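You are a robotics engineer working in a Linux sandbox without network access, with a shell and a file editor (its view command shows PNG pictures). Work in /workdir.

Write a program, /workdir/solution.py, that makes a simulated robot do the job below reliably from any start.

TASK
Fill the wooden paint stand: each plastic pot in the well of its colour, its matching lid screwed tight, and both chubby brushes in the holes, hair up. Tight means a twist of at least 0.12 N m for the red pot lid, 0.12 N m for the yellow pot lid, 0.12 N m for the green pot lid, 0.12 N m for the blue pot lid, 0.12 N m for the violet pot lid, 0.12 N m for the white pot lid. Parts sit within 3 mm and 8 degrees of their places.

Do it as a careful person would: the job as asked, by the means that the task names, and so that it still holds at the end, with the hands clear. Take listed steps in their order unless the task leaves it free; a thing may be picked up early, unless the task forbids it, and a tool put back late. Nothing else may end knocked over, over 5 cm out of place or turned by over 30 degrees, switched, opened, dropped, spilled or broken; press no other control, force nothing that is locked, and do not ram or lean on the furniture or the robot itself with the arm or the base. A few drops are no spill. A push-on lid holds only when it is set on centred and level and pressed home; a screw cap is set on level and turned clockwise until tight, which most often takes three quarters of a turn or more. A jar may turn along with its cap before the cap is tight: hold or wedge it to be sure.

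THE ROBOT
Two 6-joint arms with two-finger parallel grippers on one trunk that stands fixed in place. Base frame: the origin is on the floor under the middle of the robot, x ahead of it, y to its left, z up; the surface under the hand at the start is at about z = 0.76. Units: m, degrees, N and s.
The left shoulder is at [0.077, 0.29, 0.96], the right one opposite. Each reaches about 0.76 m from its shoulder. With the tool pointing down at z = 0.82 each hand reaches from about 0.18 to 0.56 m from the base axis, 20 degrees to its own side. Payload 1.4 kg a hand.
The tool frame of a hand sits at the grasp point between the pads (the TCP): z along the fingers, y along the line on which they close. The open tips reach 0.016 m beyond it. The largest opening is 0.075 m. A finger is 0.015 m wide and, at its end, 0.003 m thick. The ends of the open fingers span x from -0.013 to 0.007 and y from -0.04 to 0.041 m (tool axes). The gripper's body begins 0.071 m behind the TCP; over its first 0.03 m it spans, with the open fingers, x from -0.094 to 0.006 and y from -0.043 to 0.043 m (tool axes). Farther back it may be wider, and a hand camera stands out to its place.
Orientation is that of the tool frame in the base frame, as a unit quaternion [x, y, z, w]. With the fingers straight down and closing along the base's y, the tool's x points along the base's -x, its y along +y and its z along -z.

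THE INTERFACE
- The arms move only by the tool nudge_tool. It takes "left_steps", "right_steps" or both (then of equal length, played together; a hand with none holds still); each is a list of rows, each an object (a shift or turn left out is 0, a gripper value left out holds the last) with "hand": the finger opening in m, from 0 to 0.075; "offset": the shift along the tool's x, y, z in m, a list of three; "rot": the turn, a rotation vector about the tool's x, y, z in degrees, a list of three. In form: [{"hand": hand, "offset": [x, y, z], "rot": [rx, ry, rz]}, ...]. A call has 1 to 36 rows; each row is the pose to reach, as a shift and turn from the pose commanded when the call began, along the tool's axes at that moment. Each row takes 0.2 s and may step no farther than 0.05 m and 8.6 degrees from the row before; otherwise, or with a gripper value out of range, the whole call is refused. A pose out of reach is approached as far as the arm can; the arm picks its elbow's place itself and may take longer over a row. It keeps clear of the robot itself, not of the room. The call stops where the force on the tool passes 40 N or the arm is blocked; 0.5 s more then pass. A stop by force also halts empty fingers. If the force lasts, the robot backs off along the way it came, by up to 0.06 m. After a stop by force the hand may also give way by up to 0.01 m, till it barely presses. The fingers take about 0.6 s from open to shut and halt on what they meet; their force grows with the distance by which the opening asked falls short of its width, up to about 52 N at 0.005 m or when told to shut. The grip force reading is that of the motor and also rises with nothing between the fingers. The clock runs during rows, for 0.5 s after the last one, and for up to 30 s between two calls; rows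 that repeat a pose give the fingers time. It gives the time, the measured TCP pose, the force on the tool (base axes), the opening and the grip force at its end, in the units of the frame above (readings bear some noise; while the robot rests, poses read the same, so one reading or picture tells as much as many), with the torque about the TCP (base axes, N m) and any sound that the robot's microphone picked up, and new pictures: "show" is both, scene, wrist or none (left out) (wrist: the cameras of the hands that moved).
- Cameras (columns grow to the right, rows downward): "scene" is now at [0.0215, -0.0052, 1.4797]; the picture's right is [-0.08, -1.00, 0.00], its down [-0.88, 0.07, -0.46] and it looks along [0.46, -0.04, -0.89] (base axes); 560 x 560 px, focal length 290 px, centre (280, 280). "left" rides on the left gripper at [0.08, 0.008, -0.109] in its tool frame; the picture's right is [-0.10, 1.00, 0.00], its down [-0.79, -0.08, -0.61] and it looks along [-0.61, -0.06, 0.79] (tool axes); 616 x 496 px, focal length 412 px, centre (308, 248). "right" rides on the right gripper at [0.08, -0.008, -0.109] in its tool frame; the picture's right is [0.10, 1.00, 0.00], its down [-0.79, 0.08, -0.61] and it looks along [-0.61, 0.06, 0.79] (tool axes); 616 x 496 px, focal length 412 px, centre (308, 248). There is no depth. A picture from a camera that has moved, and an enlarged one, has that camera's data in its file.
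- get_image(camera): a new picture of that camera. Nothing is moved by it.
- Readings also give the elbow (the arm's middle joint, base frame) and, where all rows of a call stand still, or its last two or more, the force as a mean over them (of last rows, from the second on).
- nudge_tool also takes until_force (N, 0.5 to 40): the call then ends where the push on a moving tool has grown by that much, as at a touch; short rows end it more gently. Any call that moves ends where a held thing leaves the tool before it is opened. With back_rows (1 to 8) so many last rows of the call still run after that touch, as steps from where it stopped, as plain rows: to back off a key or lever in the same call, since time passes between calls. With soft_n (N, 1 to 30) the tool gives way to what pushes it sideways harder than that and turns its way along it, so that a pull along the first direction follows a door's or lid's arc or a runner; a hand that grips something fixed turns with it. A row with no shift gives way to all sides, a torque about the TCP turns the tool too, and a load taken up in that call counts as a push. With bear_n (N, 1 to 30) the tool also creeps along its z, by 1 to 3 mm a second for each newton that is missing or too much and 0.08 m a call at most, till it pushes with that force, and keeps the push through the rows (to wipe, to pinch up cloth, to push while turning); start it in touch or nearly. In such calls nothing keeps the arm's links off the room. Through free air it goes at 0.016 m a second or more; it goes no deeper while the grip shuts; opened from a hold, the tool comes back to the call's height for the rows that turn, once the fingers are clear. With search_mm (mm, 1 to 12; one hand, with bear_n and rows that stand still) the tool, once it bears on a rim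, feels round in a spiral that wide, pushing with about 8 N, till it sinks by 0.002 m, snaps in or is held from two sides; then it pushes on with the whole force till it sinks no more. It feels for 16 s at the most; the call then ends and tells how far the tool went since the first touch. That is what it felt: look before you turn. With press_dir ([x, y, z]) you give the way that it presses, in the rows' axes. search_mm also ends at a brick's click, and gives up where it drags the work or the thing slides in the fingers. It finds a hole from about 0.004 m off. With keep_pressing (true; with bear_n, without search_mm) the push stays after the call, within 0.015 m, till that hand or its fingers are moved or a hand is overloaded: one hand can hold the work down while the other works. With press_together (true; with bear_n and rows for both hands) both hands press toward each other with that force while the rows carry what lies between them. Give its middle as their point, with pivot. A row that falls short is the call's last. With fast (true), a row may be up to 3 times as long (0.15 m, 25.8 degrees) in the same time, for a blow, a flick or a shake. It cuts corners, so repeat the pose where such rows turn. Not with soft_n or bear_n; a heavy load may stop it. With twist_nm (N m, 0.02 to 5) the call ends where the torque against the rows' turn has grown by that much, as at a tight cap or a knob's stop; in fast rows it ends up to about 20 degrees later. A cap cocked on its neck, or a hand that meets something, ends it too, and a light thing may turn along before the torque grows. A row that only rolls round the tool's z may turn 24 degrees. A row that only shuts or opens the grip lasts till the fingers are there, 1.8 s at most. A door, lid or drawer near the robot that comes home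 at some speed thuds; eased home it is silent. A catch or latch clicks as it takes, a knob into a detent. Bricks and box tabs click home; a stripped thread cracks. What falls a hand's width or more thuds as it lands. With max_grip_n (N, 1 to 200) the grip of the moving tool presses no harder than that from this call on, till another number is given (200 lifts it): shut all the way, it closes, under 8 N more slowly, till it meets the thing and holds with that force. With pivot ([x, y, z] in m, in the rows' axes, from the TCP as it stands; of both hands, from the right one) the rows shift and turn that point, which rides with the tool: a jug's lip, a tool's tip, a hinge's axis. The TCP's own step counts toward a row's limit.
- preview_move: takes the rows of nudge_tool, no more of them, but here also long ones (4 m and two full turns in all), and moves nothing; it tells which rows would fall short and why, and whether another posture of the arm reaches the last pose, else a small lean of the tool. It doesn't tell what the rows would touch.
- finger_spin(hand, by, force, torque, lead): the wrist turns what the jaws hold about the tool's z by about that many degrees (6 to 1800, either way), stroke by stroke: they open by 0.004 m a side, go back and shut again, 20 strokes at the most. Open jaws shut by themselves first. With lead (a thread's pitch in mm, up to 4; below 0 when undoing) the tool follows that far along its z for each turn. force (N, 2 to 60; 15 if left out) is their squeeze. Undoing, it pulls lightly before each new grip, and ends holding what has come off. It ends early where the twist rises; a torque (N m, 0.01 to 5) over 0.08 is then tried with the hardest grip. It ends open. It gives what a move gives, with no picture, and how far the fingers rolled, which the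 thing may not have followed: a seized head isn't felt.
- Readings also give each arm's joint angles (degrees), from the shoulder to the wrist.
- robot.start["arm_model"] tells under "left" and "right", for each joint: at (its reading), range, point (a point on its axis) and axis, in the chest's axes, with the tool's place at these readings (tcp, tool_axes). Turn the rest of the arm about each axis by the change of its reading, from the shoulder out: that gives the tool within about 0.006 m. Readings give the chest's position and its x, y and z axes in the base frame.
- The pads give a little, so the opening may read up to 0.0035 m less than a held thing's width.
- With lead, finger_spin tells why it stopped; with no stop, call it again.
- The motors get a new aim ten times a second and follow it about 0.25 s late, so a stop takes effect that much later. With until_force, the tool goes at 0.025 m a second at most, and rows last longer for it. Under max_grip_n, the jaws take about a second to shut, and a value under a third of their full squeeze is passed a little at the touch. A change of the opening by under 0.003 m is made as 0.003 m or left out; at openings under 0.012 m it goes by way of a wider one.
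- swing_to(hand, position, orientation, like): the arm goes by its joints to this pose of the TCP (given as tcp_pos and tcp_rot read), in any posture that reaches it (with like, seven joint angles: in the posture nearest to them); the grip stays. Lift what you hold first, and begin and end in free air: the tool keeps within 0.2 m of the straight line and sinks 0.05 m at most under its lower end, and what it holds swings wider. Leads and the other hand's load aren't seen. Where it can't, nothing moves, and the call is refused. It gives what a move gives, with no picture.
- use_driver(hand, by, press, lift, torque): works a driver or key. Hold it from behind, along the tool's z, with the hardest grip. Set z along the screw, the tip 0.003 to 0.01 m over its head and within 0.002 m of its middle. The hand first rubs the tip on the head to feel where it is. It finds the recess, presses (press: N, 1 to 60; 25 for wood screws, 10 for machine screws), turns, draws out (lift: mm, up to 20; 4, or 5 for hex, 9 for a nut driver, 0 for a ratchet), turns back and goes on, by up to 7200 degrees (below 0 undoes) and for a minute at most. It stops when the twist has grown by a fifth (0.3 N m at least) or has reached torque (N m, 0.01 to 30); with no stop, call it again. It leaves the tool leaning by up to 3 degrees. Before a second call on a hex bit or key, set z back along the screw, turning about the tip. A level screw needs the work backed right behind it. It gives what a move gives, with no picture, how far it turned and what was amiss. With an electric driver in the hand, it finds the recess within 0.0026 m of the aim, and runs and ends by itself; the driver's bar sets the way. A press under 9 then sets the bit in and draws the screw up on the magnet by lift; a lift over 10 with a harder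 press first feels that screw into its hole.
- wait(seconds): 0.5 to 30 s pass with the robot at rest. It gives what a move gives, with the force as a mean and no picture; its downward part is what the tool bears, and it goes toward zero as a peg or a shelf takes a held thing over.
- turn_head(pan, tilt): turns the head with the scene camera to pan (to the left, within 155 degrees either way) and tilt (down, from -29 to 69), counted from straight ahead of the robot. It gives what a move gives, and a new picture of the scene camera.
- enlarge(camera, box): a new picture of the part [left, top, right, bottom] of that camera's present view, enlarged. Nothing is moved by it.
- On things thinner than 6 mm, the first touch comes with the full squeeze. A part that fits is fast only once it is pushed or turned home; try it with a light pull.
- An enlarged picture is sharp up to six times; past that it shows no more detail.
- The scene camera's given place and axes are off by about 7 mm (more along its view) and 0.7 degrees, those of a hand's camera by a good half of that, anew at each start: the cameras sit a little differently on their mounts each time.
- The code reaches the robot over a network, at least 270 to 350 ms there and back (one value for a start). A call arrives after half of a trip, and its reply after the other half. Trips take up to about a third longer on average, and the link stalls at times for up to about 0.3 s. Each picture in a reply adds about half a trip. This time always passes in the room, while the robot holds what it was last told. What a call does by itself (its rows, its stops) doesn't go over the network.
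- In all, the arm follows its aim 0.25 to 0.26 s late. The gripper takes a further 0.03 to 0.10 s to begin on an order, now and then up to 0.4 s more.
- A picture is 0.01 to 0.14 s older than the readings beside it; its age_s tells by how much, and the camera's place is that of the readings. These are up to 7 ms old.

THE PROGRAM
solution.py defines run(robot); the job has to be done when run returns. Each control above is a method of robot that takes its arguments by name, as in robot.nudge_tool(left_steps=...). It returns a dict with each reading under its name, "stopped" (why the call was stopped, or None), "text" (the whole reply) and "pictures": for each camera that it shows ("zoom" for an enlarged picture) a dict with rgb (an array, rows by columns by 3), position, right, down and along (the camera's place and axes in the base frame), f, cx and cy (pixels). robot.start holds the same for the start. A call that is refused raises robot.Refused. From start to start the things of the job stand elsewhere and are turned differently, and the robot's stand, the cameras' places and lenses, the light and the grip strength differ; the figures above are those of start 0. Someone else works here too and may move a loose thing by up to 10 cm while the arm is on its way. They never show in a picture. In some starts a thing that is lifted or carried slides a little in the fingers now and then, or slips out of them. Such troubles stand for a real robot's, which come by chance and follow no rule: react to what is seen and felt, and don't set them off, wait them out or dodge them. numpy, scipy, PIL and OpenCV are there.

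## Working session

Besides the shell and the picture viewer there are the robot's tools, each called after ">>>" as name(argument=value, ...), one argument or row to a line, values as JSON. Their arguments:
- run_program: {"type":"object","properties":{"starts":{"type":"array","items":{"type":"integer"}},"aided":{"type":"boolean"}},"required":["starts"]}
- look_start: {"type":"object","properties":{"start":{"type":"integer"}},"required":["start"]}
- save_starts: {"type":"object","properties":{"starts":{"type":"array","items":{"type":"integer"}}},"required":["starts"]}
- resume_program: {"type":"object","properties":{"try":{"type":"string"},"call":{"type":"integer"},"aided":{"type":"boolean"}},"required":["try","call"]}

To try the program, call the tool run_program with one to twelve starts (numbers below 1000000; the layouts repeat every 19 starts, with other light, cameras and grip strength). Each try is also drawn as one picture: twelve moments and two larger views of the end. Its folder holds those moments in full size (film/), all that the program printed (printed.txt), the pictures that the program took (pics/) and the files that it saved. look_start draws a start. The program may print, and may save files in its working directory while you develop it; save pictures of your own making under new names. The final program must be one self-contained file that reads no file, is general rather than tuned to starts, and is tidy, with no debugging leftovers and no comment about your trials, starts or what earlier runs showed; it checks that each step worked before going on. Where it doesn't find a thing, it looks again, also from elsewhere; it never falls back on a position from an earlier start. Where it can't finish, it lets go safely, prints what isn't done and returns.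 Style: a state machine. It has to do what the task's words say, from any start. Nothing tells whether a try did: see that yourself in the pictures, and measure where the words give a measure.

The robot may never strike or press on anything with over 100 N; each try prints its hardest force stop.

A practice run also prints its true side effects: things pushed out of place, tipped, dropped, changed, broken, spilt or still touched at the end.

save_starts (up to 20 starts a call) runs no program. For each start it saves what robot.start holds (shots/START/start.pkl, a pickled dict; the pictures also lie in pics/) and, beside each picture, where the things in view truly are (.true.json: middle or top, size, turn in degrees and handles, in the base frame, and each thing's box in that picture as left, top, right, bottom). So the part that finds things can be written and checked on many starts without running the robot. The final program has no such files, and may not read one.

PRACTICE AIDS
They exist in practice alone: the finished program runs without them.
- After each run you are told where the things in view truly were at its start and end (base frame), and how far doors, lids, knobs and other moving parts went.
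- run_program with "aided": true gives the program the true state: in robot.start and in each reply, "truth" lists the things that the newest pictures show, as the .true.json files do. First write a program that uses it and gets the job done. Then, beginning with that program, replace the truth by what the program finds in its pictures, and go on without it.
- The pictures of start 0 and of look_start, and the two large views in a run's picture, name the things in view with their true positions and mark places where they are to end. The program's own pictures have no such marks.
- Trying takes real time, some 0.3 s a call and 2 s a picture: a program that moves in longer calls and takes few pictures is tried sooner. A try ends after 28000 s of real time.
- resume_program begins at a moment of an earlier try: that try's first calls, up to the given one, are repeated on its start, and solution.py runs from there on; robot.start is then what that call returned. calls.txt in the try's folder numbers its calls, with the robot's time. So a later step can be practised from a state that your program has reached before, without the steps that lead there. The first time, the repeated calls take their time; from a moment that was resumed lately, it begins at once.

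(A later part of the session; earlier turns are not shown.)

```bash
cd /workdir; ls; wc -l geo.py plan.py hand.py see.py job.py dbg.py; cat mk.sh build.sh
```

```text
a.txt
b.txt
build.sh
cal.pkl
dbg.py
ds.py
dv.py
e1.py
e2.py
e3.py
e4.py
e5.py
e6.py
e7.py
ed.py
ed1.py
ed2.py
ed3.py
ed4.py
exp.py
geo.py
hand.py
job.py
kin.py
lib.py
lids.pkl
m1.py
m2.py
m3.py
m4.py
m5.py
m6.py
mk.sh
o23.pkl
off.py
old
pics
plan.py
pots.pkl
refs.pkl
runs
rv.py
see.py
sheet.py
shots
solution.py
start0
t1.py
t10.py
t11.py
t12.py
t13.py
t14.py
t15.py
t16.py
t17.py
t18.py
t19.py
t2.py
t20.py
t21.py
t22.py
t23.py
t24.py
t25.py
t26.py
t27.py
t28.py
t29.py
t3.py
t30.py
t31.py
t32.py
t33.py
t34.py
t35.py
t36.py
t37.py
t38.py
t39.py
t4.py
t40.py
t41.py
t42.py
t43.py
t44.py
t45.py
t46.py
t47.py
t48.py
t49.py
t5.py
t50.py
t51.py
t6.py
t7.py
t8.py
t9.py
v
vis.py
x1.py
x2.py
x3.py
x4.py
x5.py
x6.py
x7.py
   203 geo.py
   159 plan.py
   215 hand.py
   519 see.py
   814 job.py
   184 dbg.py
  2094 total
#!/bin/bash
# mk.sh [extra python lines...] : dev build
./build.sh geo.py plan.py hand.py see.py job.py dbg.py
for l in "$@"; do echo "$l" >> solution.py; done
python3 -m pyflakes solution.py 2>/dev/null | grep -v redefinition; python3 -c "import ast;ast.parse(open('solution.py').read())"
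#!/bin/bash
# usage: build.sh files...  -> solution.py
cat "$@" | grep -v -E "^from (geo|lib|vis|see|hand|plan|job) import" > solution.py
```

```bash
cd /workdir; cat job.py
```

```text
from see import *

# ---------------------------------------------------------------- what is known of the table

TRUNK = Solid(box((-0.2, -0.45, 0.7), (0.168, 0.45, 0.89)))
STRIP_HALF = 0.12
USUAL_MERIT = {'pot': 0.88, 'lid': 0.92, 'jar': 0.86, 'brush': 0.84}


def credit(thing, merit):
    """Above 0 where a match in a wide view is good enough to be believed."""
    return merit - USUAL_MERIT[thing.kind] + 0.26


def stands_at(thing, spot):
    return norm(thing.pose[:3, 3] - spot[:3, 3]) < 0.02 and angle(thing.pose[:3, 2], Z) < 10


class Table:
    """The stand and the things of the job. The bench is the place where the stand was first seen."""

    def __init__(self, stand):
        self.bench = self.stand = stand
        self.paints = {colour: [Thing('pot', colour, None), Thing('lid', colour, None)] for colour in WELLS}
        self.brushes = [Thing('brush', 'chubby', None) for _ in HOLES]
        self.rests = {}

    def things(self):
        return [thing for group in (*self.paints.values(), self.brushes) for thing in group]

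    def placed(self, *but):
        return [thing for thing in self.things() if thing.pose is not None and thing not in but]

    def obstacles(self, *but):
        """The trunk, the stand, whatever lies beyond the things of the job, the brushes' rests and those things."""
        stand = Solid(apply(self.stand, box((*-STAND_HALF, TABLE - STAND_TOP), (*STAND_HALF, 0))))
        farthest = max([0.09] + [apply(inv(self.bench), thing.pose[:3, 3])[0] for thing in self.placed()])
        clutter = Solid(apply(self.bench, box((farthest + 0.045, -0.7, -0.03), (0.7, 0.7, 0.012))))
        return [TRUNK, stand, clutter, *(rest for pair in self.rests.values() for rest in pair), *self.placed(*but)]

    def note(self, thing, place):
        """Records where a thing rests; under a brush that lies high there are two wooden rests."""
        thing.pose = place
        if thing.kind == 'brush' and place is not None and abs(place[2, 3] - ON_RESTS) < 0.007:
            frame = pose(np.array([place[:3, 2], np.cross(Z, place[:3, 2]), Z]).T, place[:3, 3] * [1, 1, 0])
            self.rests[thing] = [Solid(apply(frame, box((x - 0.005, -0.015, TABLE), (x + 0.005, 0.015, 0.782)))) for x in (-0.061, 0.019)]

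    def taken(self, point, *but):
        """Whether a known thing is at a point."""
        return any(thing.distance(point) < 0.006 for thing in self.placed(*but))

    def homes(self, thing):
        """The places in the stand that are meant for a thing."""
        if thing.kind == 'brush':
            return [self.stand @ shift([*hole, -SIZES['brush'][1] - HOLE_DEPTH]) for hole in HOLES]
        return [self.stand @ shift([*WELLS[thing.colour], -SIZES['pot'][1] - WELL_DEPTH])]

    def strip(self):
        """Places on the free strip of the table between the boards, and how handy each is."""
        front = np.clip(0.26 - self.bench[0, 3], -0.135, -0.115)
        ways = np.array(list(product(front + np.arange(0, 0.21, 0.04), np.linspace(-STRIP_HALF, STRIP_HALF, 25), [TABLE - STAND_TOP])))
        places = self.bench @ shift(ways)
        free = self.obstacles()[1].distance(places[:, :3, 3] + 0.01 * Z) > 0.035
        return places[free], front - ways[free, 0]

    def spot(self, thing, wanted_y):
        """A pose for a thing to stand on the free strip."""
        places, handy = self.strip()
        places = places @ shift(-SIZES[thing.kind][1] * Z)
        room = np.min([other.distance(places[:, :3, 3]) for other in self.placed(thing)], 0, initial=1)
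        return places[(handy + 10 * np.minimum(room, 0.075) - np.abs(places[:, 1, 3] - wanted_y)).argmax()]


# ---------------------------------------------------------------- the job

LID_SET, LID_TIGHT, NECK_DEPTH = 0.019, 0.015, 0.006
TABLE_TURN, AIR_TURN = 520, 150
STOP_TWIST, SLIP_TWIST = 0.42, 0.27
CLOSE_MERIT, PLANTED_MERIT, HELD_MERIT = 0.52, 0.45, 0.35
SURE_MERIT = {'pot': 0.55, 'lid': 0.84, 'jar': 0.5}
PUSH = np.linspace(0.1, 1, 8)[:, None] * [0, 0, -3.5]
RUB = PUSH[-1] + (np.sin(np.radians(np.arange(45, 361, 45)))[:, None] * circle(1.8, 0, 6)[:3, None]).reshape(-1, 3)
BESIDE = 0.002 * np.array([(0, 0), (0, 0), (1, 0), (-1, 0), (0, 1), (0, -1)])
PATIENCE = 9
HEAD_LEEWAY = spread(0.01, [0.7, 0.7, 1.4])
SIDE_TILTS = (30, 45, 60, 75, 90)
CLEAR_SIGHT = np.array([-0.3, 0, 0.95])
CALIBRATION_VIEWS = [(0, 0, 0, 0.27), (70, 15, 60, 0.24), (0, 25, 0, 0.21), (-70, 15, -60, 0.24), (0, 15, 90, 0.19), (20, 15, -90, 0.19)]


class Job:
    def __init__(self, robot):
        self.robot = robot
        readings = dict(robot.start)
        self.arms = left, right = [Arm(robot, side, readings) for side in ('left', 'right')]
        left.other, right.other = right, left
        self.cameras = {name: Camera(robot, name) for name in ('scene', 'left', 'right')}
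        self.table = self.head = self.task = None
        self.calibrated, self.covered, self.tight, self.done = set(), set(), set(), {}
        self.troubles, self.barren, self.widths = Counter(), [], {'pot': [], 'lid': []}
        self.dice = np.random.default_rng(0)

    def holder(self, thing):
        return next((arm for arm in self.arms if arm.load is thing), None)

    def obstacles(self, arm):
        """What an arm has to keep clear of, the other arm included."""
        for each in self.arms:
            if each.load:
                each.load.pose = each.load_pose
        return (self.table.obstacles(arm.load) if self.table else [TRUNK]) + [Solid(part) for part in arm.other.parts()]

    def travel(self, arm, goal):
        arm.travel(arm.way_to(goal, self.obstacles(arm)))

    def park(self, arm):
        arm.park(self.obstacles(arm))

    def park_both(self):
        """An empty hand goes first, unless only the other one has a free way."""
        for arm in sorted(self.arms, key=lambda arm: (arm.way_to_rest(self.obstacles(arm)) is None, arm.load is not None)):
            self.park(arm)

    def varied(self, merits):
        """The merits, shaken up after trouble so that another way gets its turn."""
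        return merits + 0.12 * min(self.troubles[self.task], 4) * self.dice.random(merits.shape)

    # ------------------------------------------------------------ looking

    def view(self, name, camera, around, arms, parts):
        """A view, enlarged around some points, in which some arms and parts hide what lies behind them."""
        depth = 1 if around is None else apply(inv(camera), around.mean(0))[2] + 0.005
        limbs = [filled(part, 0.008) for arm in arms for part in arm.parts()]
        limbs = [points[(0.02 < ahead) & (ahead < depth)] for points in limbs for ahead in [apply(inv(camera), points)[:, 2]]]
        return self.cameras[name].view(camera, around, [part for part in parts + limbs if len(part) > 2])

    def look(self, arm, around=None):
        arm.settle()
        return self.view(arm.side, arm.camera, around, [arm.other], arm.parts()[:5])

    def look_down(self, around):
        return self.view('scene', self.head, around, self.arms, [TRUNK.corners])

    def look_at(self, arm, thing, margin):
        return self.look(arm, (apply(thing.pose, thing.outline())[:, None] + circle(margin, 0, 4)).reshape(-1, 3))

    def go_over(self, arm, point, yaw, lean, toward, height):
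        """Brings a camera over a point, or as near as the arm can."""
        root = arm.model.root[:3, 3]
        bearing = np.degrees(np.arctan2(*(point - root)[1::-1]))
        tool = spin(bearing + toward) @ spin(-lean, Y) @ spin(yaw - toward) @ pose(DOWN)
        sight = apply(tool, unit(CLEAR_SIGHT))
        tool = shift(point + sight * height / sight[2] - apply(tool, arm.model.mount[:3, 3])) @ tool
        while arm.model.margin(tool) < 4 and norm(tool[:2, 3] - root[:2]) > 0.2:
            tool[:2, 3] += 0.01 * unit(root[:2] - tool[:2, 3])
        self.travel(arm, tool)

    def way_to_see(self, arm, thing, points, eye, near, tilts):
        """A way, if there is one, to see some points at a thing from another side than an eye does, with the arm close to a pose."""
        target, mount, ways, obstacles = points.mean(0), arm.model.mount, directions(tilts, 15), self.obstacles(arm)
        sight = pose(along(CLEAR_SIGHT, np.zeros(3))[:3, :3], mount[:3, 3])
        tools = along(-ways, target)[:, None] @ SPINS[::2] @ shift(-0.21 * Z) @ inv(sight)
        rays = points + np.linspace(0.1, 0.9, 17)[:, None, None, None] * (target + 0.21 * ways[:, None] - points)
        open_air = ramp(np.min([obstacle.distance(rays.reshape(-1, 3)) for obstacle in obstacles if obstacle is not thing], 0), 0, 0.008)
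        seen = open_air.reshape(rays.shape[:-1]).min(0)[:, None] * self.cameras[arm.side].shows(mount, hand_parts(arm.opening)[:5], apply(inv(tools), points))
        if thing.kind == 'brush':
            axis = thing.pose[:3, 2]
            apart = 90 - np.abs(90 - angle(np.cross(ways, axis), np.cross(eye - target, axis)))
            sides = ramp(apart, 10, 55) * ramp(norm(np.cross(ways, axis)), 0.4, 0.85)
        else:
            sides = ramp(angle(ways, eye - target), 10, 38)
        merits = self.varied(4 * seen.mean(-1) + 2 * sides[:, None] - 0.3 * norm(arm.model.joints(tools) - arm.model.joints(near)))
        usable = (arm.model.margin(tools) > 4) & (seen.mean(-1) > 0.4)
        tools, merits = tools[usable], merits[usable]
        for first in range(0, len(tools), 100):
            batch = np.argsort(-merits)[first:first + 100]
            room = arm.room(tools[batch], obstacles, BOARD, 0.04)
            best = np.argsort(-merits[batch] - 0.7 * ramp(room, 0.022, 0.04))
            for tool in tools[batch][best][room[best] > 0.022][:8]:
                path = arm.way_to(tool, obstacles)
                if path is not None:
                    return path

    def anchor(self, view):
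        """How far a view's camera is off, by the stand that it shows; None if that is not where it should be."""
        seen = find_stand(view, self.table.stand, 0.03, spread(0.003, [0.3, 0.3, 0.6]))
        if seen is not None and norm(seen[:3, 3] - self.table.stand[:3, 3]) < 0.015:
            return self.table.stand @ inv(seen)

    def missed(self, thing):
        """Forgets a thing that a close look does not show, unless it is felt in a hand; gives the trouble."""
        if not self.holder(thing):
            self.barren.append(Thing(thing.kind, thing.colour, thing.pose))
            thing.pose = None
        return Trouble(f'the {thing} is not seen where it should be')

    def find_resting(self, views, thing):
        """Updates where a thing rests, if close views show it; tells whether they do."""
        place, merit = find_again(views, thing)
        for mate in self.table.paints.get(thing.colour, []):
            if mate is not thing and not self.holder(mate) and merit < 0.8:
                mates_place, mates_merit = find_on(views, mate, [thing.mark], thing.bottom())
                if mates_merit > max(merit + 0.18, 0.75):
                    mate.pose, thing.pose = mates_place, None
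                    raise Trouble(f'what was taken for the {thing} is the {mate}')
        if merit > CLOSE_MERIT:
            place = right_way_up(views[0], place) if thing.kind == 'lid' else place
            stands = thing.kind != 'brush' and angle(place[:3, 2], Z) < 7
            self.table.note(thing, aligned(thing.pose, shift(place[:3, 3]) if stands else place))
        return merit > CLOSE_MERIT

    def find_held(self, views, holder, leeway):
        """Updates where a thing is in a hand, if close views show it; gives the merit, 0 if they do not."""
        thing = holder.load
        holder.check_grip(thing)
        place, merit = find_near(views, thing, holder.load_pose, leeway, holder.tool)
        if merit < HELD_MERIT:
            return 0
        thing.pose = aligned(holder.load_pose, place)
        return merit

    def measure_load(self, arm):
        """Checks the grip and sees how the load sits in it; in doubt the other hand has a look too.

        A brush lies in line with the hand's camera, which cannot tell how it has turned.
        """
        thing, helper, leeway = arm.load, arm.other, spread([0.002, 0.001, 0.002], [1, 5, 1])
        arm.check_grip(thing)
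        thing.pose = arm.load_pose
        if thing.kind == 'brush':
            return
        view = self.look_at(arm, thing, 0.01)
        merit = self.find_held([view], arm, leeway)
        if merit < SURE_MERIT[thing.kind] or angle(thing.pose[:3, 2], arm.load_pose[:3, 2]) > 10:
            path = self.way_to_see(helper, thing, thing.spots(), view.eye, helper.tool, SIDE_TILTS)
            if path is not None:
                helper.travel(path)
                if self.find_held([self.look_at(helper, thing, 0.025), view], arm, spread(0.005, 3)):
                    arm.grip = inv(arm.tool) @ thing.pose
                self.park(helper)
            self.find_held([view], arm, leeway)
        arm.grip = inv(arm.tool) @ thing.pose

    def views_of_brush(self, arm, brush, home, eye):
        """Two views, set right by the stand, of an upright brush and its hole: from another side than an eye's, and from a third."""
        hole = home[:3, 3] * [1, 1, 0] + STAND_TOP * Z
        stand_end = apply(self.table.stand, box((-0.06, -0.115, 0.002), (0.06, -0.08, 0.002))[::2])
        points, views = np.r_[apply(brush.pose, np.linspace(-0.05, 0.03, 6)[:, None] * Z), hole + circle(0.025, 0.002, 4), stand_end], []
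        for _ in range(4):
            arm.travel(self.way_to_see(arm, brush, points, eye, arm.tool, (35, 45, 55, 65)))
            view = self.look(arm, hole + box((-0.07, -0.07, -0.01), (0.07, 0.07, 0.13)))
            error, eye = self.anchor(view.behind([*self.done, brush])), view.eye
            if error is not None:
                view.camera = error @ view.camera
                views.append(view.of(brush, self.done))
            if len(views) == 2:
                self.park(arm)
                return views
        raise Trouble('the stand is not where it was')

    def review(self, view):
        """Forgets the things in the stand that a view no longer shows as well as they were seen there."""
        for thing, merit in list(self.done.items()):
            if find_home([view.of(thing, self.done)], thing, thing.pose)[1] < merit - 0.15:
                print(f'trouble: the {thing} has left its place')
                del self.done[thing]
                thing.pose = None

    def confirm(self, areas):
        """Confirms the things where they were, in views of level areas; forgets those that are gone."""
        table = self.table
        planted = [brush for brush in table.placed() if brush.kind == 'brush' and brush.pose[2, 2] > 0.9]
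        for thing in table.placed(*self.done, *planted, *(arm.load for arm in self.arms)):
            view = min(areas, key=lambda area: norm(area[1].mean(0) - thing.pose[:3, 3]))[0]
            place, merit = find_at(view, thing, thing.mark, table.stand, thing.pose)
            table.note(thing, place if credit(thing, merit) > 0.03 else None)
< truncated lines 277-533 >
...the frame of all later measures."""
        self.park_both()
        pan, tilt = [(0, 60), (15, 52), (-15, 66)][self.troubles[None] % 3]
        head = camera_pose(self.robot.turn_head(pan=pan, tilt=tilt)['pictures']['scene'])
        middle = shift([0.48, 0, STAND_TOP])
        view = self.cameras['scene'].view(head, apply(middle, box((-0.23, -0.25, 0), (0.23, 0.25, 0))))
        rough = spot_stand(view, middle, 0.3, range(-30, 31, 6))
        self.cameras['scene'].balance(view, rough)
        seen = find_stand(view, rough, 0.03, HEAD_LEEWAY)
        if seen is None:
            raise Trouble('the stand is not seen')
        stand = aligned(seen, shift(view.at_height(seen[:3, 3], STAND_TOP)))
        self.table, self.head = Table(stand), stand @ inv(seen) @ head
        return self.survey

    def survey(self):
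        """Looks the table over with the head."""
        self.park_both()
        table = self.table
        corners = [apply(table.bench, box((-0.2, y - 0.2, 0), (0.16, y + 0.2, 0))) for y in (0, 0.36, -0.36)]
        areas = [(self.look_down(around), around) for around in corners]
        seen = find_stand(areas[0][0], table.stand, 0.12, HEAD_LEEWAY)
        if seen is not None:
            stand = aligned(seen, shift(areas[0][0].at_height(seen[:3, 3], STAND_TOP)))
            if norm(apply(stand, circle(0.1)) - apply(table.stand, circle(0.1))).max() > 0.003:
                for thing in self.done:
                    thing.pose = stand @ inv(table.stand) @ thing.pose
                table.stand = stand
            self.review(areas[0][0])
        self.confirm(areas)
        self.search(areas)
        return self.calibrate if len(self.calibrated) < 2 else self.choose

    def calibrate(self):
        """Learns an arm's errors from pictures of the stand."""
        arm = next(arm for arm in self.arms if arm not in self.calibrated)
        stand, joints, cameras, miss = self.table.stand, [], [], 1
        arm.model.errors = arm.model.MEAN
        for way in CALIBRATION_VIEWS:
            self.go_over(arm, stand[:3, 3] + 0.02 * Y, *way)
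            view = self.look(arm)
            rough = spot_stand(view, stand, 0.05, range(-9, 10, 3))
            self.cameras[arm.side].balance(view, rough)
            seen = find_stand(view, rough, 0.05, spread(0.01, [5, 5, 10]))
            if seen is not None:
                joints.append(arm.joints)
                cameras.append(stand @ inv(seen) @ view.camera)
                miss = arm.model.learn(np.array(joints), np.array(cameras))
        if len(joints) < 5 or miss > 0.003:
            raise Trouble(f'the {arm.side} arm does not agree with its camera')
        self.calibrated.add(arm)
        self.park(arm)
        return self.calibrate if len(self.calibrated) < 2 else self.choose

    def undone(self):
        """The tasks that are left: colours, then brushes."""
        table = self.table
        return [colour for colour, group in table.paints.items() if group[0] not in self.done] + [brush for brush in table.brushes if brush not in self.done]

    def choose(self):
        """Keeps to a task through three troubles, then tries the others first; standing brushes would be in the way."""
        tasks = [task for task in self.undone() if self.troubles[task] < PATIENCE]
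        self.task = min(tasks, key=lambda task: self.troubles[task] // 3 + 1.5 * (task not in WELLS), default=None)
        group = self.table.paints.get(self.task, [self.task])
        if any(arm.load and arm.load not in group for arm in self.arms):
            return self.put_aside
        if self.task is None:
            return None
        if any(thing.pose is None for thing in group):
            return self.seek
        if self.task in self.table.brushes:
            planted = any(norm(self.task.pose - home).max() < 1e-6 for home in self.table.homes(self.task))
            return self.inspect_brush if planted else self.plant_brush
        return self.seat_jar if self.task in self.tight else self.stage_pot

    def seek(self):
        """Looks for missing things farther out with the head, then from the hands."""
        table = self.table
        for arm, way in [(None, 0), *product(self.arms, [(-0.08, 0.04), (0.08, 0.04), (0.08, 0.3), (-0.1, 0.3)])]:
            if arm is None:
                corners = [apply(table.bench, box((x - 0.2, y - 0.2, 0), (x + 0.2, y + 0.2, 0))) for x, y in product((-0.05, 0.25), (-0.55, -0.18, 0.18, 0.55))]
                self.search([(self.look_down(around), around) for around in corners])
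            elif not arm.load:
                middle = apply(table.bench, [way[0], way[1] * arm.sign, 0])
                self.park(arm.other)
                self.go_over(arm, middle, 0, 15, 0, 0.29)
                self.search([(self.look(arm), middle + box((-0.16, -0.2, 0), (0.16, 0.2, 0)))])
            missing = [str(thing) for thing in table.paints.get(self.task, [self.task]) if thing.pose is None]
            if not missing:
                return self.choose
        self.troubles[self.task] += 2
        self.barren.clear()
        for mate in table.paints.get(self.task, []):
            if mate.pose is not None:
                self.missed(mate)
        raise Trouble('not found: ' + ', '.join(missing))

    def stage_pot(self):
        """Stands the pot where a hand can turn a lid on it."""
        pot, *lid = self.table.paints[self.task]
        spot = self.table.spot(pot, -0.04)
        if self.holder(pot) or not stands_at(pot, spot):
            if lid and self.holder(lid[0]):
                return self.put_aside
            self.set_down(self.bring(pot, spot), spot)
        return self.set_lid if lid else self.screw_lid

    def set_lid(self):
        pot, lid = self.table.paints[self.task]
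        for beside in BESIDE:
            goal = shift(pot.pose[:3, 3] + LID_SET * Z)
            arm = self.bring(lid, goal, pot)
            self.hover(arm, goal, pot, unveil=True)
            self.measure_load(arm)
            view = self.look(arm, apply(pot.pose, pot.outline() * 1.7)).behind([lid])
            if not self.find_resting([view], pot):
                raise self.missed(pot)
            if angle(pot.pose[:3, 2], Z) > 15:
                raise Trouble(f'the {pot} does not stand')
            pot.pose = find_standing(view, pot)
            self.covered.add(self.task)
            if self.insert(arm, shift(pot.pose[:3, 3] + LID_SET * Z), NECK_DEPTH, beside):
                arm.release()
                self.table.paints[self.task] = [Thing('jar', self.task, shift([*lid.pose[:2, 3], pot.pose[2, 3]]))]
                return self.screw_lid
        raise Trouble(f'the {lid} does not go onto its pot')

    def screw_lid(self):
        """Screws the lid most of the way on, and sees that the pot comes along when it is lifted."""
        jar = self.table.paints[self.task][0]
        lid = Thing('lid', jar.colour, shift(jar.pose[:3, 3] + LID_SET * Z))
        grasp = pose(DOWN, 0.0115 * Z)
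        strokes = {arm: arm.stroke(lid.pose, grasp, self.table.obstacles(jar)) for arm in self.arms}
        arm = max(self.arms, key=lambda arm: min(len(strokes[arm]), 36) - 5 * norm(arm.tool[:3, 3] - lid.pose[:3, 3]))
        stroke = strokes[arm]
        if len(stroke) < 12:
            raise Trouble(f'no hand can turn the {lid}')
        self.park(arm.other)
        arm.set_opening(lid.opening)
        self.travel(arm, shift(0.045 * Z) @ lid.pose @ stroke[0] @ grasp)
        place, merit = find_near([self.look_at(arm, lid, 0.015)], lid, lid.pose, spread([0.01, 0.01, 0.002], 3), lid.pose @ stroke[0] @ grasp)
        if merit < CLOSE_MERIT:
            raise Trouble(f'the {lid} is not on its pot')
        lid.pose = shift(place[:3, 3])
        self.twirl(arm, lid, stroke, grasp)
        pot = Thing('pot', jar.colour, shift([*lid.pose[:2, 3], jar.pose[2, 3]]))
        arm.load, arm.grip = jar, arm.grip @ shift(-LID_TIGHT * Z)
        arm.move(shift(0.05 * Z) @ arm.aim, 0.006)
        views = [self.look(arm, apply(pot.pose, pot.outline() * 1.7))]
        if find_again(views, pot)[1] > max(CLOSE_MERIT, agreement(views[0], jar, arm.load_pose[None])[0] - 0.15):
            arm.load, arm.grip = lid, arm.grip @ shift(LID_TIGHT * Z)
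            self.table.paints[self.task] = [pot, lid]
            raise Trouble(f'the {lid} has not taken hold')
        self.measure_load(arm)
        return self.tighten_lid

    def tighten_lid(self):
        """One hand holds the pot from below and feels the twist while the other turns the lid."""
        jar = self.table.paints[self.task][0]
        arm, grasps = self.holder(jar), GRASPS['jar'][0]
        helper = arm.other
        self.meet(arm, np.where((grasps[:, 2, 2] > 0.999) & (grasps[:, 2, 3] < 0), 0, -np.inf), AIR_TURN)
        tight = any(self.wring(arm, helper) for _ in range(4))
        helper.release()
        self.park(helper)
        if not tight:
            raise Trouble(f'the {jar.colour} lid does not come tight')
        self.tight.add(self.task)
        self.measure_load(arm)
        return self.seat_jar

    def seat_jar(self):
        jar = self.table.paints[self.task][0]
        home = self.table.homes(jar)[0]
        for beside in BESIDE:
            arm = self.bring(jar, home)
            self.hover(arm, home)
            self.measure_load(arm)
            error = self.anchor(self.look(arm).behind([jar, *self.done]))
            if error is None:
                raise Trouble('the stand is not where it was')
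            if self.insert(arm, inv(error) @ home, WELL_DEPTH, beside):
                arm.release()
                jar.pose = home
                return self.inspect_jar
        raise Trouble(f'the {jar} does not go into its well')

    def inspect_jar(self):
        """Sees with the head, the hands clear, that the jar stands in its well."""
        jar = self.table.paints[self.task][0]
        self.park_both()
        view = self.look_down(apply(jar.pose, jar.outline() * 1.3)).of(jar, self.done)
        merit = find_home([view], jar, jar.pose)[1]
        if merit < (0.66 if jar.colour == 'white' else 0.48):
            raise Trouble(f'the {jar} is not seen in its well')
        self.done[jar] = merit
        return self.survey

    def plant_brush(self):
        """The other hand looks how the brush hangs over its hole and, before it is let go, that it has gone in."""
        brush, foot = self.task, SIZES['brush'][1] * Z
        home = next(home for home in self.table.homes(brush) if not self.table.taken(home[:3, 3], brush))
        for beside in BESIDE:
            arm = self.bring(brush, home)
            spun = self.hover(arm, home, height=HOLE_DEPTH + 0.035)
            arm.glide(shift((HOLE_DEPTH + 0.018) * Z) @ spun @ inv(arm.grip))
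            brush.pose = expected = arm.load_pose
            if not self.find_held(self.views_of_brush(arm.other, brush, home, arm.camera[:3, 3]), arm, spread(0.003, 3)):
                raise self.missed(brush)
            arm.grip = inv(arm.tool) @ brush.pose
            if norm(apply(brush.pose, foot) - apply(expected, foot)) > 0.008 or not self.insert(arm, home, HOLE_DEPTH, beside):
                continue
            upright = shift((apply(arm.load_pose, foot) - apply(home, foot)) * [1, 1, 0]) @ aligned(arm.load_pose, home)
            arm.glide(upright @ inv(arm.grip))
            place, merit = find_home(self.views_of_brush(arm.other, brush, home, arm.camera[:3, 3]), brush, home)
            if merit > PLANTED_MERIT and norm((place - home)[:2, 3]) < 0.006:
                arm.release()
                brush.pose = home
                return self.inspect_brush
            arm.move(shift((HOLE_DEPTH + 0.025) * Z) @ arm.aim, 0.005)
        raise Trouble(f'the {brush} does not go into its hole')

    def inspect_brush(self):
        """Sees from two sides that the brush stands upright in its hole."""
        brush, home = self.task, self.task.pose
        for arm in self.arms[::-1]:
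            self.park(arm.other)
            place, merit = find_home(self.views_of_brush(arm, brush, home, self.head[:3, 3]), brush, home)
            if merit > PLANTED_MERIT and norm((place - home)[:2, 3]) < 0.0025:
                self.done[brush] = PLANTED_MERIT
                return self.survey
        brush.pose = place if merit > PLANTED_MERIT else None
        raise Trouble(f'the {brush} does not stand upright in its hole')

    def recover(self):
        """Lets go of what is not properly held, and draws the fingers away from what they stand around."""
        for arm in self.arms[::1 if self.arms[0].load and self.arms[0].grip[2, 2] > 0 else -1]:
            thing = arm.load
            if thing and not arm.fits(thing):
                arm.load = None
                thing.pose = thing.pose if self.holder(thing) else None
                arm.withdraw(thing.opening)
            elif thing and (arm.other.load is thing or thing not in self.table.things()):
                arm.release()
            elif not thing and self.table and any(other.distance(apply(arm.tool, 0.01 * Z)) < 0.012 for other in self.table.placed()):
                arm.withdraw(min(max(arm.opening + 0.012, 0.028), 0.075))
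        return self.survey if self.table else self.set_up

    def put_aside(self):
        """Sets down what a hand holds on the free strip, standing or lying as its grip allows."""
        arm = next(arm for arm in self.arms if arm.load)
        thing = arm.load
        strip, handy = self.table.strip()
        lying = shift(thing.radius * Z) @ spin(np.array([0.0, 180, 90, 270])) @ spin(90.0, Y)
        standing = shift(-SIZES[thing.kind][1] * Z)
        stances = {'brush': lying[2:], 'lid': [standing, standing @ pose(DOWN)]}.get(thing.kind, [standing, *lying])
        places = (strip[::3, None] @ np.array(stances)).reshape(-1, 4, 4)
        rooms = clearance(places, thing.outline(), self.table.obstacles(thing), 0, 0.04)
        merits = 10 * rooms + (handy[::3, None] - 0.02 * np.arange(len(stances))).ravel() - 0.1 * np.abs(places[:, 1, 3])
        for drop, i in product((0.001, 0.006, 0.012, 0.02, 0.03), np.argsort(-merits)):
            goal = shift(drop * Z) @ places[i]
            if rooms[i] > 0.01 and np.isfinite(self.rate_load(arm, goal).max()):
                arm.glide(self.hover(arm, goal, height=0.025) @ inv(arm.grip))
                arm.release()
                return self.survey
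        raise Trouble(f'there is no place to put the {thing} down')

    def run(self, state):
        while state:
            try:
                state = state()
            except (Trouble, self.robot.Refused) as trouble:
                print('trouble:', trouble)
                self.troubles[self.task] += 1
                state = self.recover if self.troubles[self.task] < PATIENCE + 4 else None
        for task in self.undone() if self.table else ['the stand was not found']:
            print('not done:', task)


def run(robot):
    job = Job(robot)
    job.run(job.set_up)
```

```bash
cd /workdir; sed -n 270,540p job.py
```

```text
        """Confirms the things where they were, in views of level areas; forgets those that are gone."""
        table = self.table
        planted = [brush for brush in table.placed() if brush.kind == 'brush' and brush.pose[2, 2] > 0.9]
        for thing in table.placed(*self.done, *planted, *(arm.load for arm in self.arms)):
            view = min(areas, key=lambda area: norm(area[1].mean(0) - thing.pose[:3, 3]))[0]
            place, merit = find_at(view, thing, thing.mark, table.stand, thing.pose)
            table.note(thing, place if credit(thing, merit) > 0.03 else None)

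    def search(self, areas):
        """Seeks the things whose places are not known, in views of level areas."""
        for colour, group in self.table.paints.items():
            lost = [thing for thing in group if thing.pose is None]
            if colour in self.covered and len(lost) == len(group):
                kinds = ['jar'] if colour in self.tight else ['jar', 'pot', 'lid']
                found = self.candidates(areas, [Thing(kind, colour, None) for kind in kinds])
                if found:
                    kinds = ['jar'] if max(found, key=found.get).kind == 'jar' else ['pot', 'lid']
                    group[:] = lost = [Thing(kind, colour, None) for kind in kinds]
            self.assign(lost, areas)
        self.assign([brush for brush in self.table.brushes if brush.pose is None], areas)

    def candidates(self, areas, sought):
        """Matches for things of one colour where no known thing is, and how believable each is."""
        found = {}
        for (view, corners), kind in product(areas, sorted({thing.kind for thing in sought})):
            for seed in seeds(view, Thing(kind, sought[0].colour, None), corners.min(0), corners.max(0)):
                if not self.table.taken(seed):
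                    thing = Thing(kind, sought[0].colour, None)
                    thing.pose, merit = find_at(view, thing, seed, self.table.stand)
                    if credit(thing, merit) > 0 and not any(map(thing.overlaps, self.table.placed())):
                        doubt = sum(str(other) == str(thing) and other.distance(thing.pose[:3, 3]) < 0.02 for other in self.barren)
                        found[thing] = credit(thing, merit) - 0.12 * doubt
        return {thing: belief for thing, belief in found.items() if belief > 0}

    def assign(self, lost, areas):
        """Gives one or two lost things the matches that are the most believable together."""
        found, kinds = self.candidates(areas, lost), Counter(thing.kind for thing in lost)
        choices = [*combinations(found, 1), *((a, b) for a, b in combinations(found, 2) if not a.overlaps(b))]
        choices = [matches for matches in choices if not Counter(match.kind for match in matches) - kinds]
        for match in max(choices, key=lambda matches: sum(map(found.get, matches)), default=()):
            self.table.note(next(thing for thing in lost if thing.kind == match.kind and thing.pose is None), match.pose)

    # ------------------------------------------------------------ getting a thing into the right grip

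    def rate_at(self, arm, thing, place, grasps, *but):
        """Merit of each grasp, at each spin, of a thing that stands at a place."""
        on_strip = abs(apply(inv(self.table.bench), place[:3, 3])[1]) < STRIP_HALF + 0.005
        floor = TABLE if on_strip else np.clip(Thing(thing.kind, None, place).bottom(), TABLE, BOARD)
        return rate(arm.model, place @ SPINS @ grasps[:, None], thing.opening, self.table.obstacles(thing, *but), floor)

    def rate_load(self, arm, place, *but):
        return self.rate_at(arm, arm.load, place, inv(arm.grip)[None], *but)[0]

    def take(self, arm, thing, tool, find, tilts):
        """Looks at a thing from two sides and grips it close to a planned pose, unless it lies otherwise than thought."""
        grasp, back = inv(thing.pose) @ tool, shift(-APPROACH * Z)

        def turned():
            return angle((thing.pose @ grasp)[:3, :3].T, tool[:3, :3].T).max()

        arm.set_opening(thing.opening)
        arm.travel(self.way_to_see(arm, thing, thing.spots(), apply(tool @ back, arm.model.mount[:3, 3]), tool @ back, tilts))
        aside = [view for view in [self.look_at(arm, thing, 0.025)] if find([view])]
        if turned() > 25:
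            return False
        self.travel(arm, thing.pose @ grasp @ back)
        if not find([self.look_at(arm, thing, 0.012 if aside else 0.025), *aside]):
            raise self.missed(thing)
        if turned() > 12:
            return False
        arm.glide(thing.pose @ grasp @ shift(-0.035 * Z), 0.02)
        arm.glide(thing.pose @ grasp)
        arm.shut_on(thing)
        return True

    def pick_up(self, thing, prospects):
        grasps, merits = GRASPS[thing.kind]
        totals = self.varied(np.array([self.rate_at(arm, thing, thing.pose, grasps) + (merits + prospects[arm])[:, None] for arm in self.arms]))
        if not np.isfinite(totals.max()):
            raise Trouble(f'no hand can get at the {thing}')
        side, grasp, spun = np.unravel_index(totals.argmax(), totals.shape)
        arm = self.arms[side]
        self.park(arm.other)
        if self.take(arm, thing, thing.pose @ SPINS[spun] @ grasps[grasp], lambda views: self.find_resting(views, thing), (0, 15, 30, 45, 55)):
            self.feel_end(arm)
            arm.move(shift(0.04 * Z) @ arm.aim, 0.008)
            self.measure_load(arm)

    def feel_end(self, arm):
        """The ends of the white jar look alike, but a lid is wider than a pot."""
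        thing = arm.load
        if thing.kind in self.widths:
            self.widths[thing.kind].append(arm.opening)
        elif thing.colour == 'white':
            by_lid = arm.opening > np.mean([np.median(widths) for widths in self.widths.values()])
            if by_lid != (apply(inv(arm.grip), 0.009 * Z)[2] > 0.004):
                arm.grip = arm.grip @ pose(DOWN, sum(SIZES['jar'][1:]) * Z)

    def meet(self, giver, prospects, sweep=0):
        """The free hand grips what the other one holds, in the air, where that one can turn it through a sweep."""
        taker, thing = giver.other, giver.load
        grasps, merits = GRASPS[thing.kind]
        merits, spins = merits + prospects, SPINS[::2]
        held = inv(giver.grip)
        solids = [Solid(apply(held, part)) for part in hand_parts(giver.opening)]
        tools = (spins @ grasps[np.isfinite(merits), None]).reshape(-1, 4, 4)
        gaps = np.min([clearance(tools @ shift(-back * Z), hand_outline(opening), solids, -1)
                       for back, opening in ((0, giver.opening), (0, thing.opening), (0.03, thing.opening))], 0)
        merits = np.repeat(merits[np.isfinite(merits)], len(spins)) + np.where(gaps > 0.003, 2 * ramp(gaps, 0, 0.012), -np.inf)
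        best = np.argsort(-merits)[:60]
        tools, merits = tools[best], merits[best]
        x, obstacles = self.table.bench[0, 3], self.table.obstacles(thing)
        points = np.array(list(product((x - 0.12, x - 0.06, x), (-0.03, 0, 0.03), (0.87, 0.9, 0.94, 0.98))))
        places = (along(directions(range(0, 181, 30), 30), points[:, None])[:, :, None] @ spins).reshape(-1, 4, 4)
        swept = spin(-np.arange(0, sweep + 1, 30.0)) @ held
        for tool in swept:
            places = places[(giver.model.margin(places @ tool) > 3) & (apply(places @ tool, WRIST_FROM_TOOL)[:, 2] > 0.88)]
        for tool in swept:
            places = places[clearance(places @ tool, giver.outline(), obstacles, BOARD) > 0.015]
        aims = places[:, None] @ tools
        wrists = apply(aims, WRIST_FROM_TOOL)
        margins = np.minimum(taker.model.margin(aims), giver.model.margin(places @ held)[:, None])
        apart = taker.sign * (wrists - apply(places @ held, WRIST_FROM_TOOL)[:, None])[..., 1]
        totals = self.varied(merits + 2 * ramp(margins, 3, 14) + 2 * ramp(apart, 0.1, 0.35) - 12 * places[:, None, 2, 3])
        totals[(margins < 3) | (apart < 0.12) | (wrists[..., 2] < 0.88)] = -np.inf
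        for i, j in zip(*np.unravel_index(np.argsort(-totals, axis=None)[:1000], totals.shape)):
            way = aims[i, j] @ shift([0 * Z, -APPROACH * Z])
            if np.isfinite(totals[i, j]) and taker.model.margin(way[1]) > -5:
                if clearance(way, hand_outline(thing.opening), obstacles, BOARD).min() > 0.018:
                    break
        else:
            raise Trouble(f'the hands cannot meet at the {thing}')
        self.park(taker)
        self.travel(giver, places[i] @ held)
        thing.pose = giver.load_pose
        if not self.take(taker, thing, thing.pose @ tools[j], lambda views: self.find_held(views, giver, spread(0.005, 3)), SIDE_TILTS):
            giver.grip = inv(giver.tool) @ thing.pose
            raise Trouble(f'the {thing} has turned in the {giver.side} hand')

    def hover(self, arm, goal, *but, height=HOVER, unveil=False):
        """Brings the load over a goal, a brush from the side; gives the goal, spun to suit.

        To unveil the goal, the load keeps as far aside as it takes for the hand's camera to see past it.
        """
        tools = goal @ SPINS @ inv(arm.grip)
        merits = self.rate_load(arm, goal, *but) - 0.03 * norm(arm.model.joints(tools) - arm.joints)
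        best = self.varied(merits + np.abs(tools[:, 1, 2]) * (arm.load.kind == 'brush')).argmax()
        down = (tools[best] @ arm.model.mount)[:3, 1]
        aside = unveil * max(0.034 - 0.06 * down[2], 0) * unit(down * [1, 1, 0])
        self.park(arm.other)
        self.travel(arm, shift(height * Z + aside) @ tools[best])
        return goal @ SPINS[best]

    def set_down(self, arm, goal):
        goal = self.hover(arm, goal, height=0.025)
        self.measure_load(arm)
        if not arm.load_upright:
            raise Trouble(f'the {arm.load} has turned in the {arm.side} hand')
        arm.glide(shift(0.003 * Z) @ aligned(arm.load_pose, goal) @ inv(arm.grip))
        arm.press(0.008)
        arm.release()

    def bring(self, thing, goal, *but):
        """Gets a thing into a hand that can set it at a goal, by way of the table or the other hand if need be."""
        grasps = GRASPS[thing.kind][0]
        for _ in range(7):
            holder = self.holder(thing)
            if holder and self.rate_load(holder, goal, *but).max() > 0.5:
                return holder
            spot = self.table.spot(thing, 0)
            final = {arm: self.rate_at(arm, thing, goal, grasps, *but).max(1) for arm in self.arms}
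            staged = thing.kind == 'brush' or (not holder and stands_at(thing, spot))
            interim = {arm: -np.inf if staged else self.rate_at(arm, thing, spot, grasps).max(1) for arm in self.arms}
            leaves_top_free = grasps[:, 2, 2] * (thing.kind != 'brush') - 30 * grasps[:, 2, 3] * (thing.kind == 'pot')
            prospects = {arm: np.maximum(2 * final[arm] - 0.5, np.maximum(interim[arm], leaves_top_free - 3)) for arm in self.arms}
            if not holder:
                self.pick_up(thing, prospects)
            elif not staged and self.rate_load(holder, spot).max() > 0.5:
                self.set_down(holder, spot)
            else:
                self.meet(holder, prospects[holder.other])
                holder.release()
                self.park(holder)
                self.measure_load(holder.other)
        raise Trouble(f'no grip on the {thing} suits its place')

    def land(self, arm, goal):
        """Brings the load's foot to a pose; the joints stick and slip, so that may take several approaches."""
        foot = SIZES[arm.load.kind][1] * Z
        for count in range(4):
            if count:
                arm.move(shift(0.016 * Z) @ arm.aim, 0.005)
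            arm.glide(goal @ inv(arm.grip), 0.005)
            if norm((apply(arm.load_pose, foot) - apply(goal, foot))[:2]) < 0.0009:
                break

    def insert(self, arm, goal, depth, beside):
        """Lowers the load to a goal of which the last depth lies in or over another part; tells if it went home, else lifts it.

        It aims beside the goal by so much along the line of sight, which pictures tell worst, and across it.
        """
        if not arm.load_upright:
            return False
        goal, ahead = aligned(arm.load_pose, goal), unit(arm.camera[:3, 2] * [1, 1, 0])

        def height():
            return arm.load_pose[2, 3] - goal[2, 3]

        self.land(arm, shift(beside @ [ahead, np.cross(Z, ahead)] + (depth + 0.004) * Z) @ goal)
        arm.press(height() - depth + 0.005)
        touch = arm.aim
        arm.bear(touch, PUSH)
        if depth > NECK_DEPTH and height() > depth - 0.004:
            arm.bear(touch, RUB)
        if height() < depth - 0.002:
            arm.move(shift(-(depth + 0.003) * Z) @ touch, 0.0025)
        arm.check_grip(arm.load)
        if -0.007 < height() < min(depth / 2, 0.005):
            return True
        arm.move(shift(0.025 * Z) @ touch, 0.005)
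        return False

    def twirl(self, arm, lid, stroke, grasp):
        """Turns a lid in strokes, pressing so that its pot stays; a jar that turns as a whole soon walks off."""
        turned, first = 0, lid.pose
        while True:
            arm.glide(lid.pose @ stroke[0] @ grasp, 0.006)
            arm.shut_on(lid)
            held, centre = inv(lid.pose @ stroke[0]) @ arm.tool, shift(arm.load_pose[:3, 3])
            arm.press(0.025)
            for part in np.array_split(stroke[1:], (len(stroke) + 8) // 10):
                arm.go(shift(-0.028 * Z) @ centre @ part @ held)
                turned += STROKE_STEP * len(part)
                lid.pose = shift(arm.load_pose[:3, 3])
                if turned > TABLE_TURN or (turned > 150 and norm((lid.pose - first)[:2, 3]) > 0.012):
                    return arm.move(arm.tool, 0.005)
            arm.move(arm.tool, 0.005)
            arm.load = None
            arm.set_opening(lid.opening)
            arm.go(shift(0.012 * Z) @ lid.pose @ stroke[::-1] @ grasp)

    def wring(self, arm, helper):
        """Turns a lid through one stroke while the helper holds the pot and feels the twist; tells if it came tight."""
        helper.settle()
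        axis, start, idle = arm.load_pose, arm.aim, helper.torque
        turned, twists = 0, [0]
        while turned < AIR_TURN:
            turned += 3 if twists[-1] < SLIP_TWIST else 1.5
            arm.go([axis @ spin(-turned) @ inv(axis) @ start])
            helper.check_grip(helper.load)
            twists.append(abs(helper.torque - idle))
            if twists[-1] > STOP_TWIST or min(twists[-10:]) > SLIP_TWIST:
                return True
        arm.set_opening(helper.load.opening)
        arm.go(axis @ spin(np.arange(-turned, 10, STROKE_STEP)) @ inv(axis) @ start)
        arm.glide(axis @ inv(arm.grip))
        arm.set_opening(0)
        arm.check_grip(helper.load)
        return False

    # ------------------------------------------------------------ states: each gives the next one

    def set_up(self):
        """Finds the stand, whose place sets the frame of all later measures."""
        self.park_both()
        pan, tilt = [(0, 60), (15, 52), (-15, 66)][self.troubles[None] % 3]
        head = camera_pose(self.robot.turn_head(pan=pan, tilt=tilt)['pictures']['scene'])
        middle = shift([0.48, 0, STAND_TOP])
        view = self.cameras['scene'].view(head, apply(middle, box((-0.23, -0.25, 0), (0.23, 0.25, 0))))
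        rough = spot_stand(view, middle, 0.3, range(-30, 31, 6))
        self.cameras['scene'].balance(view, rough)
```

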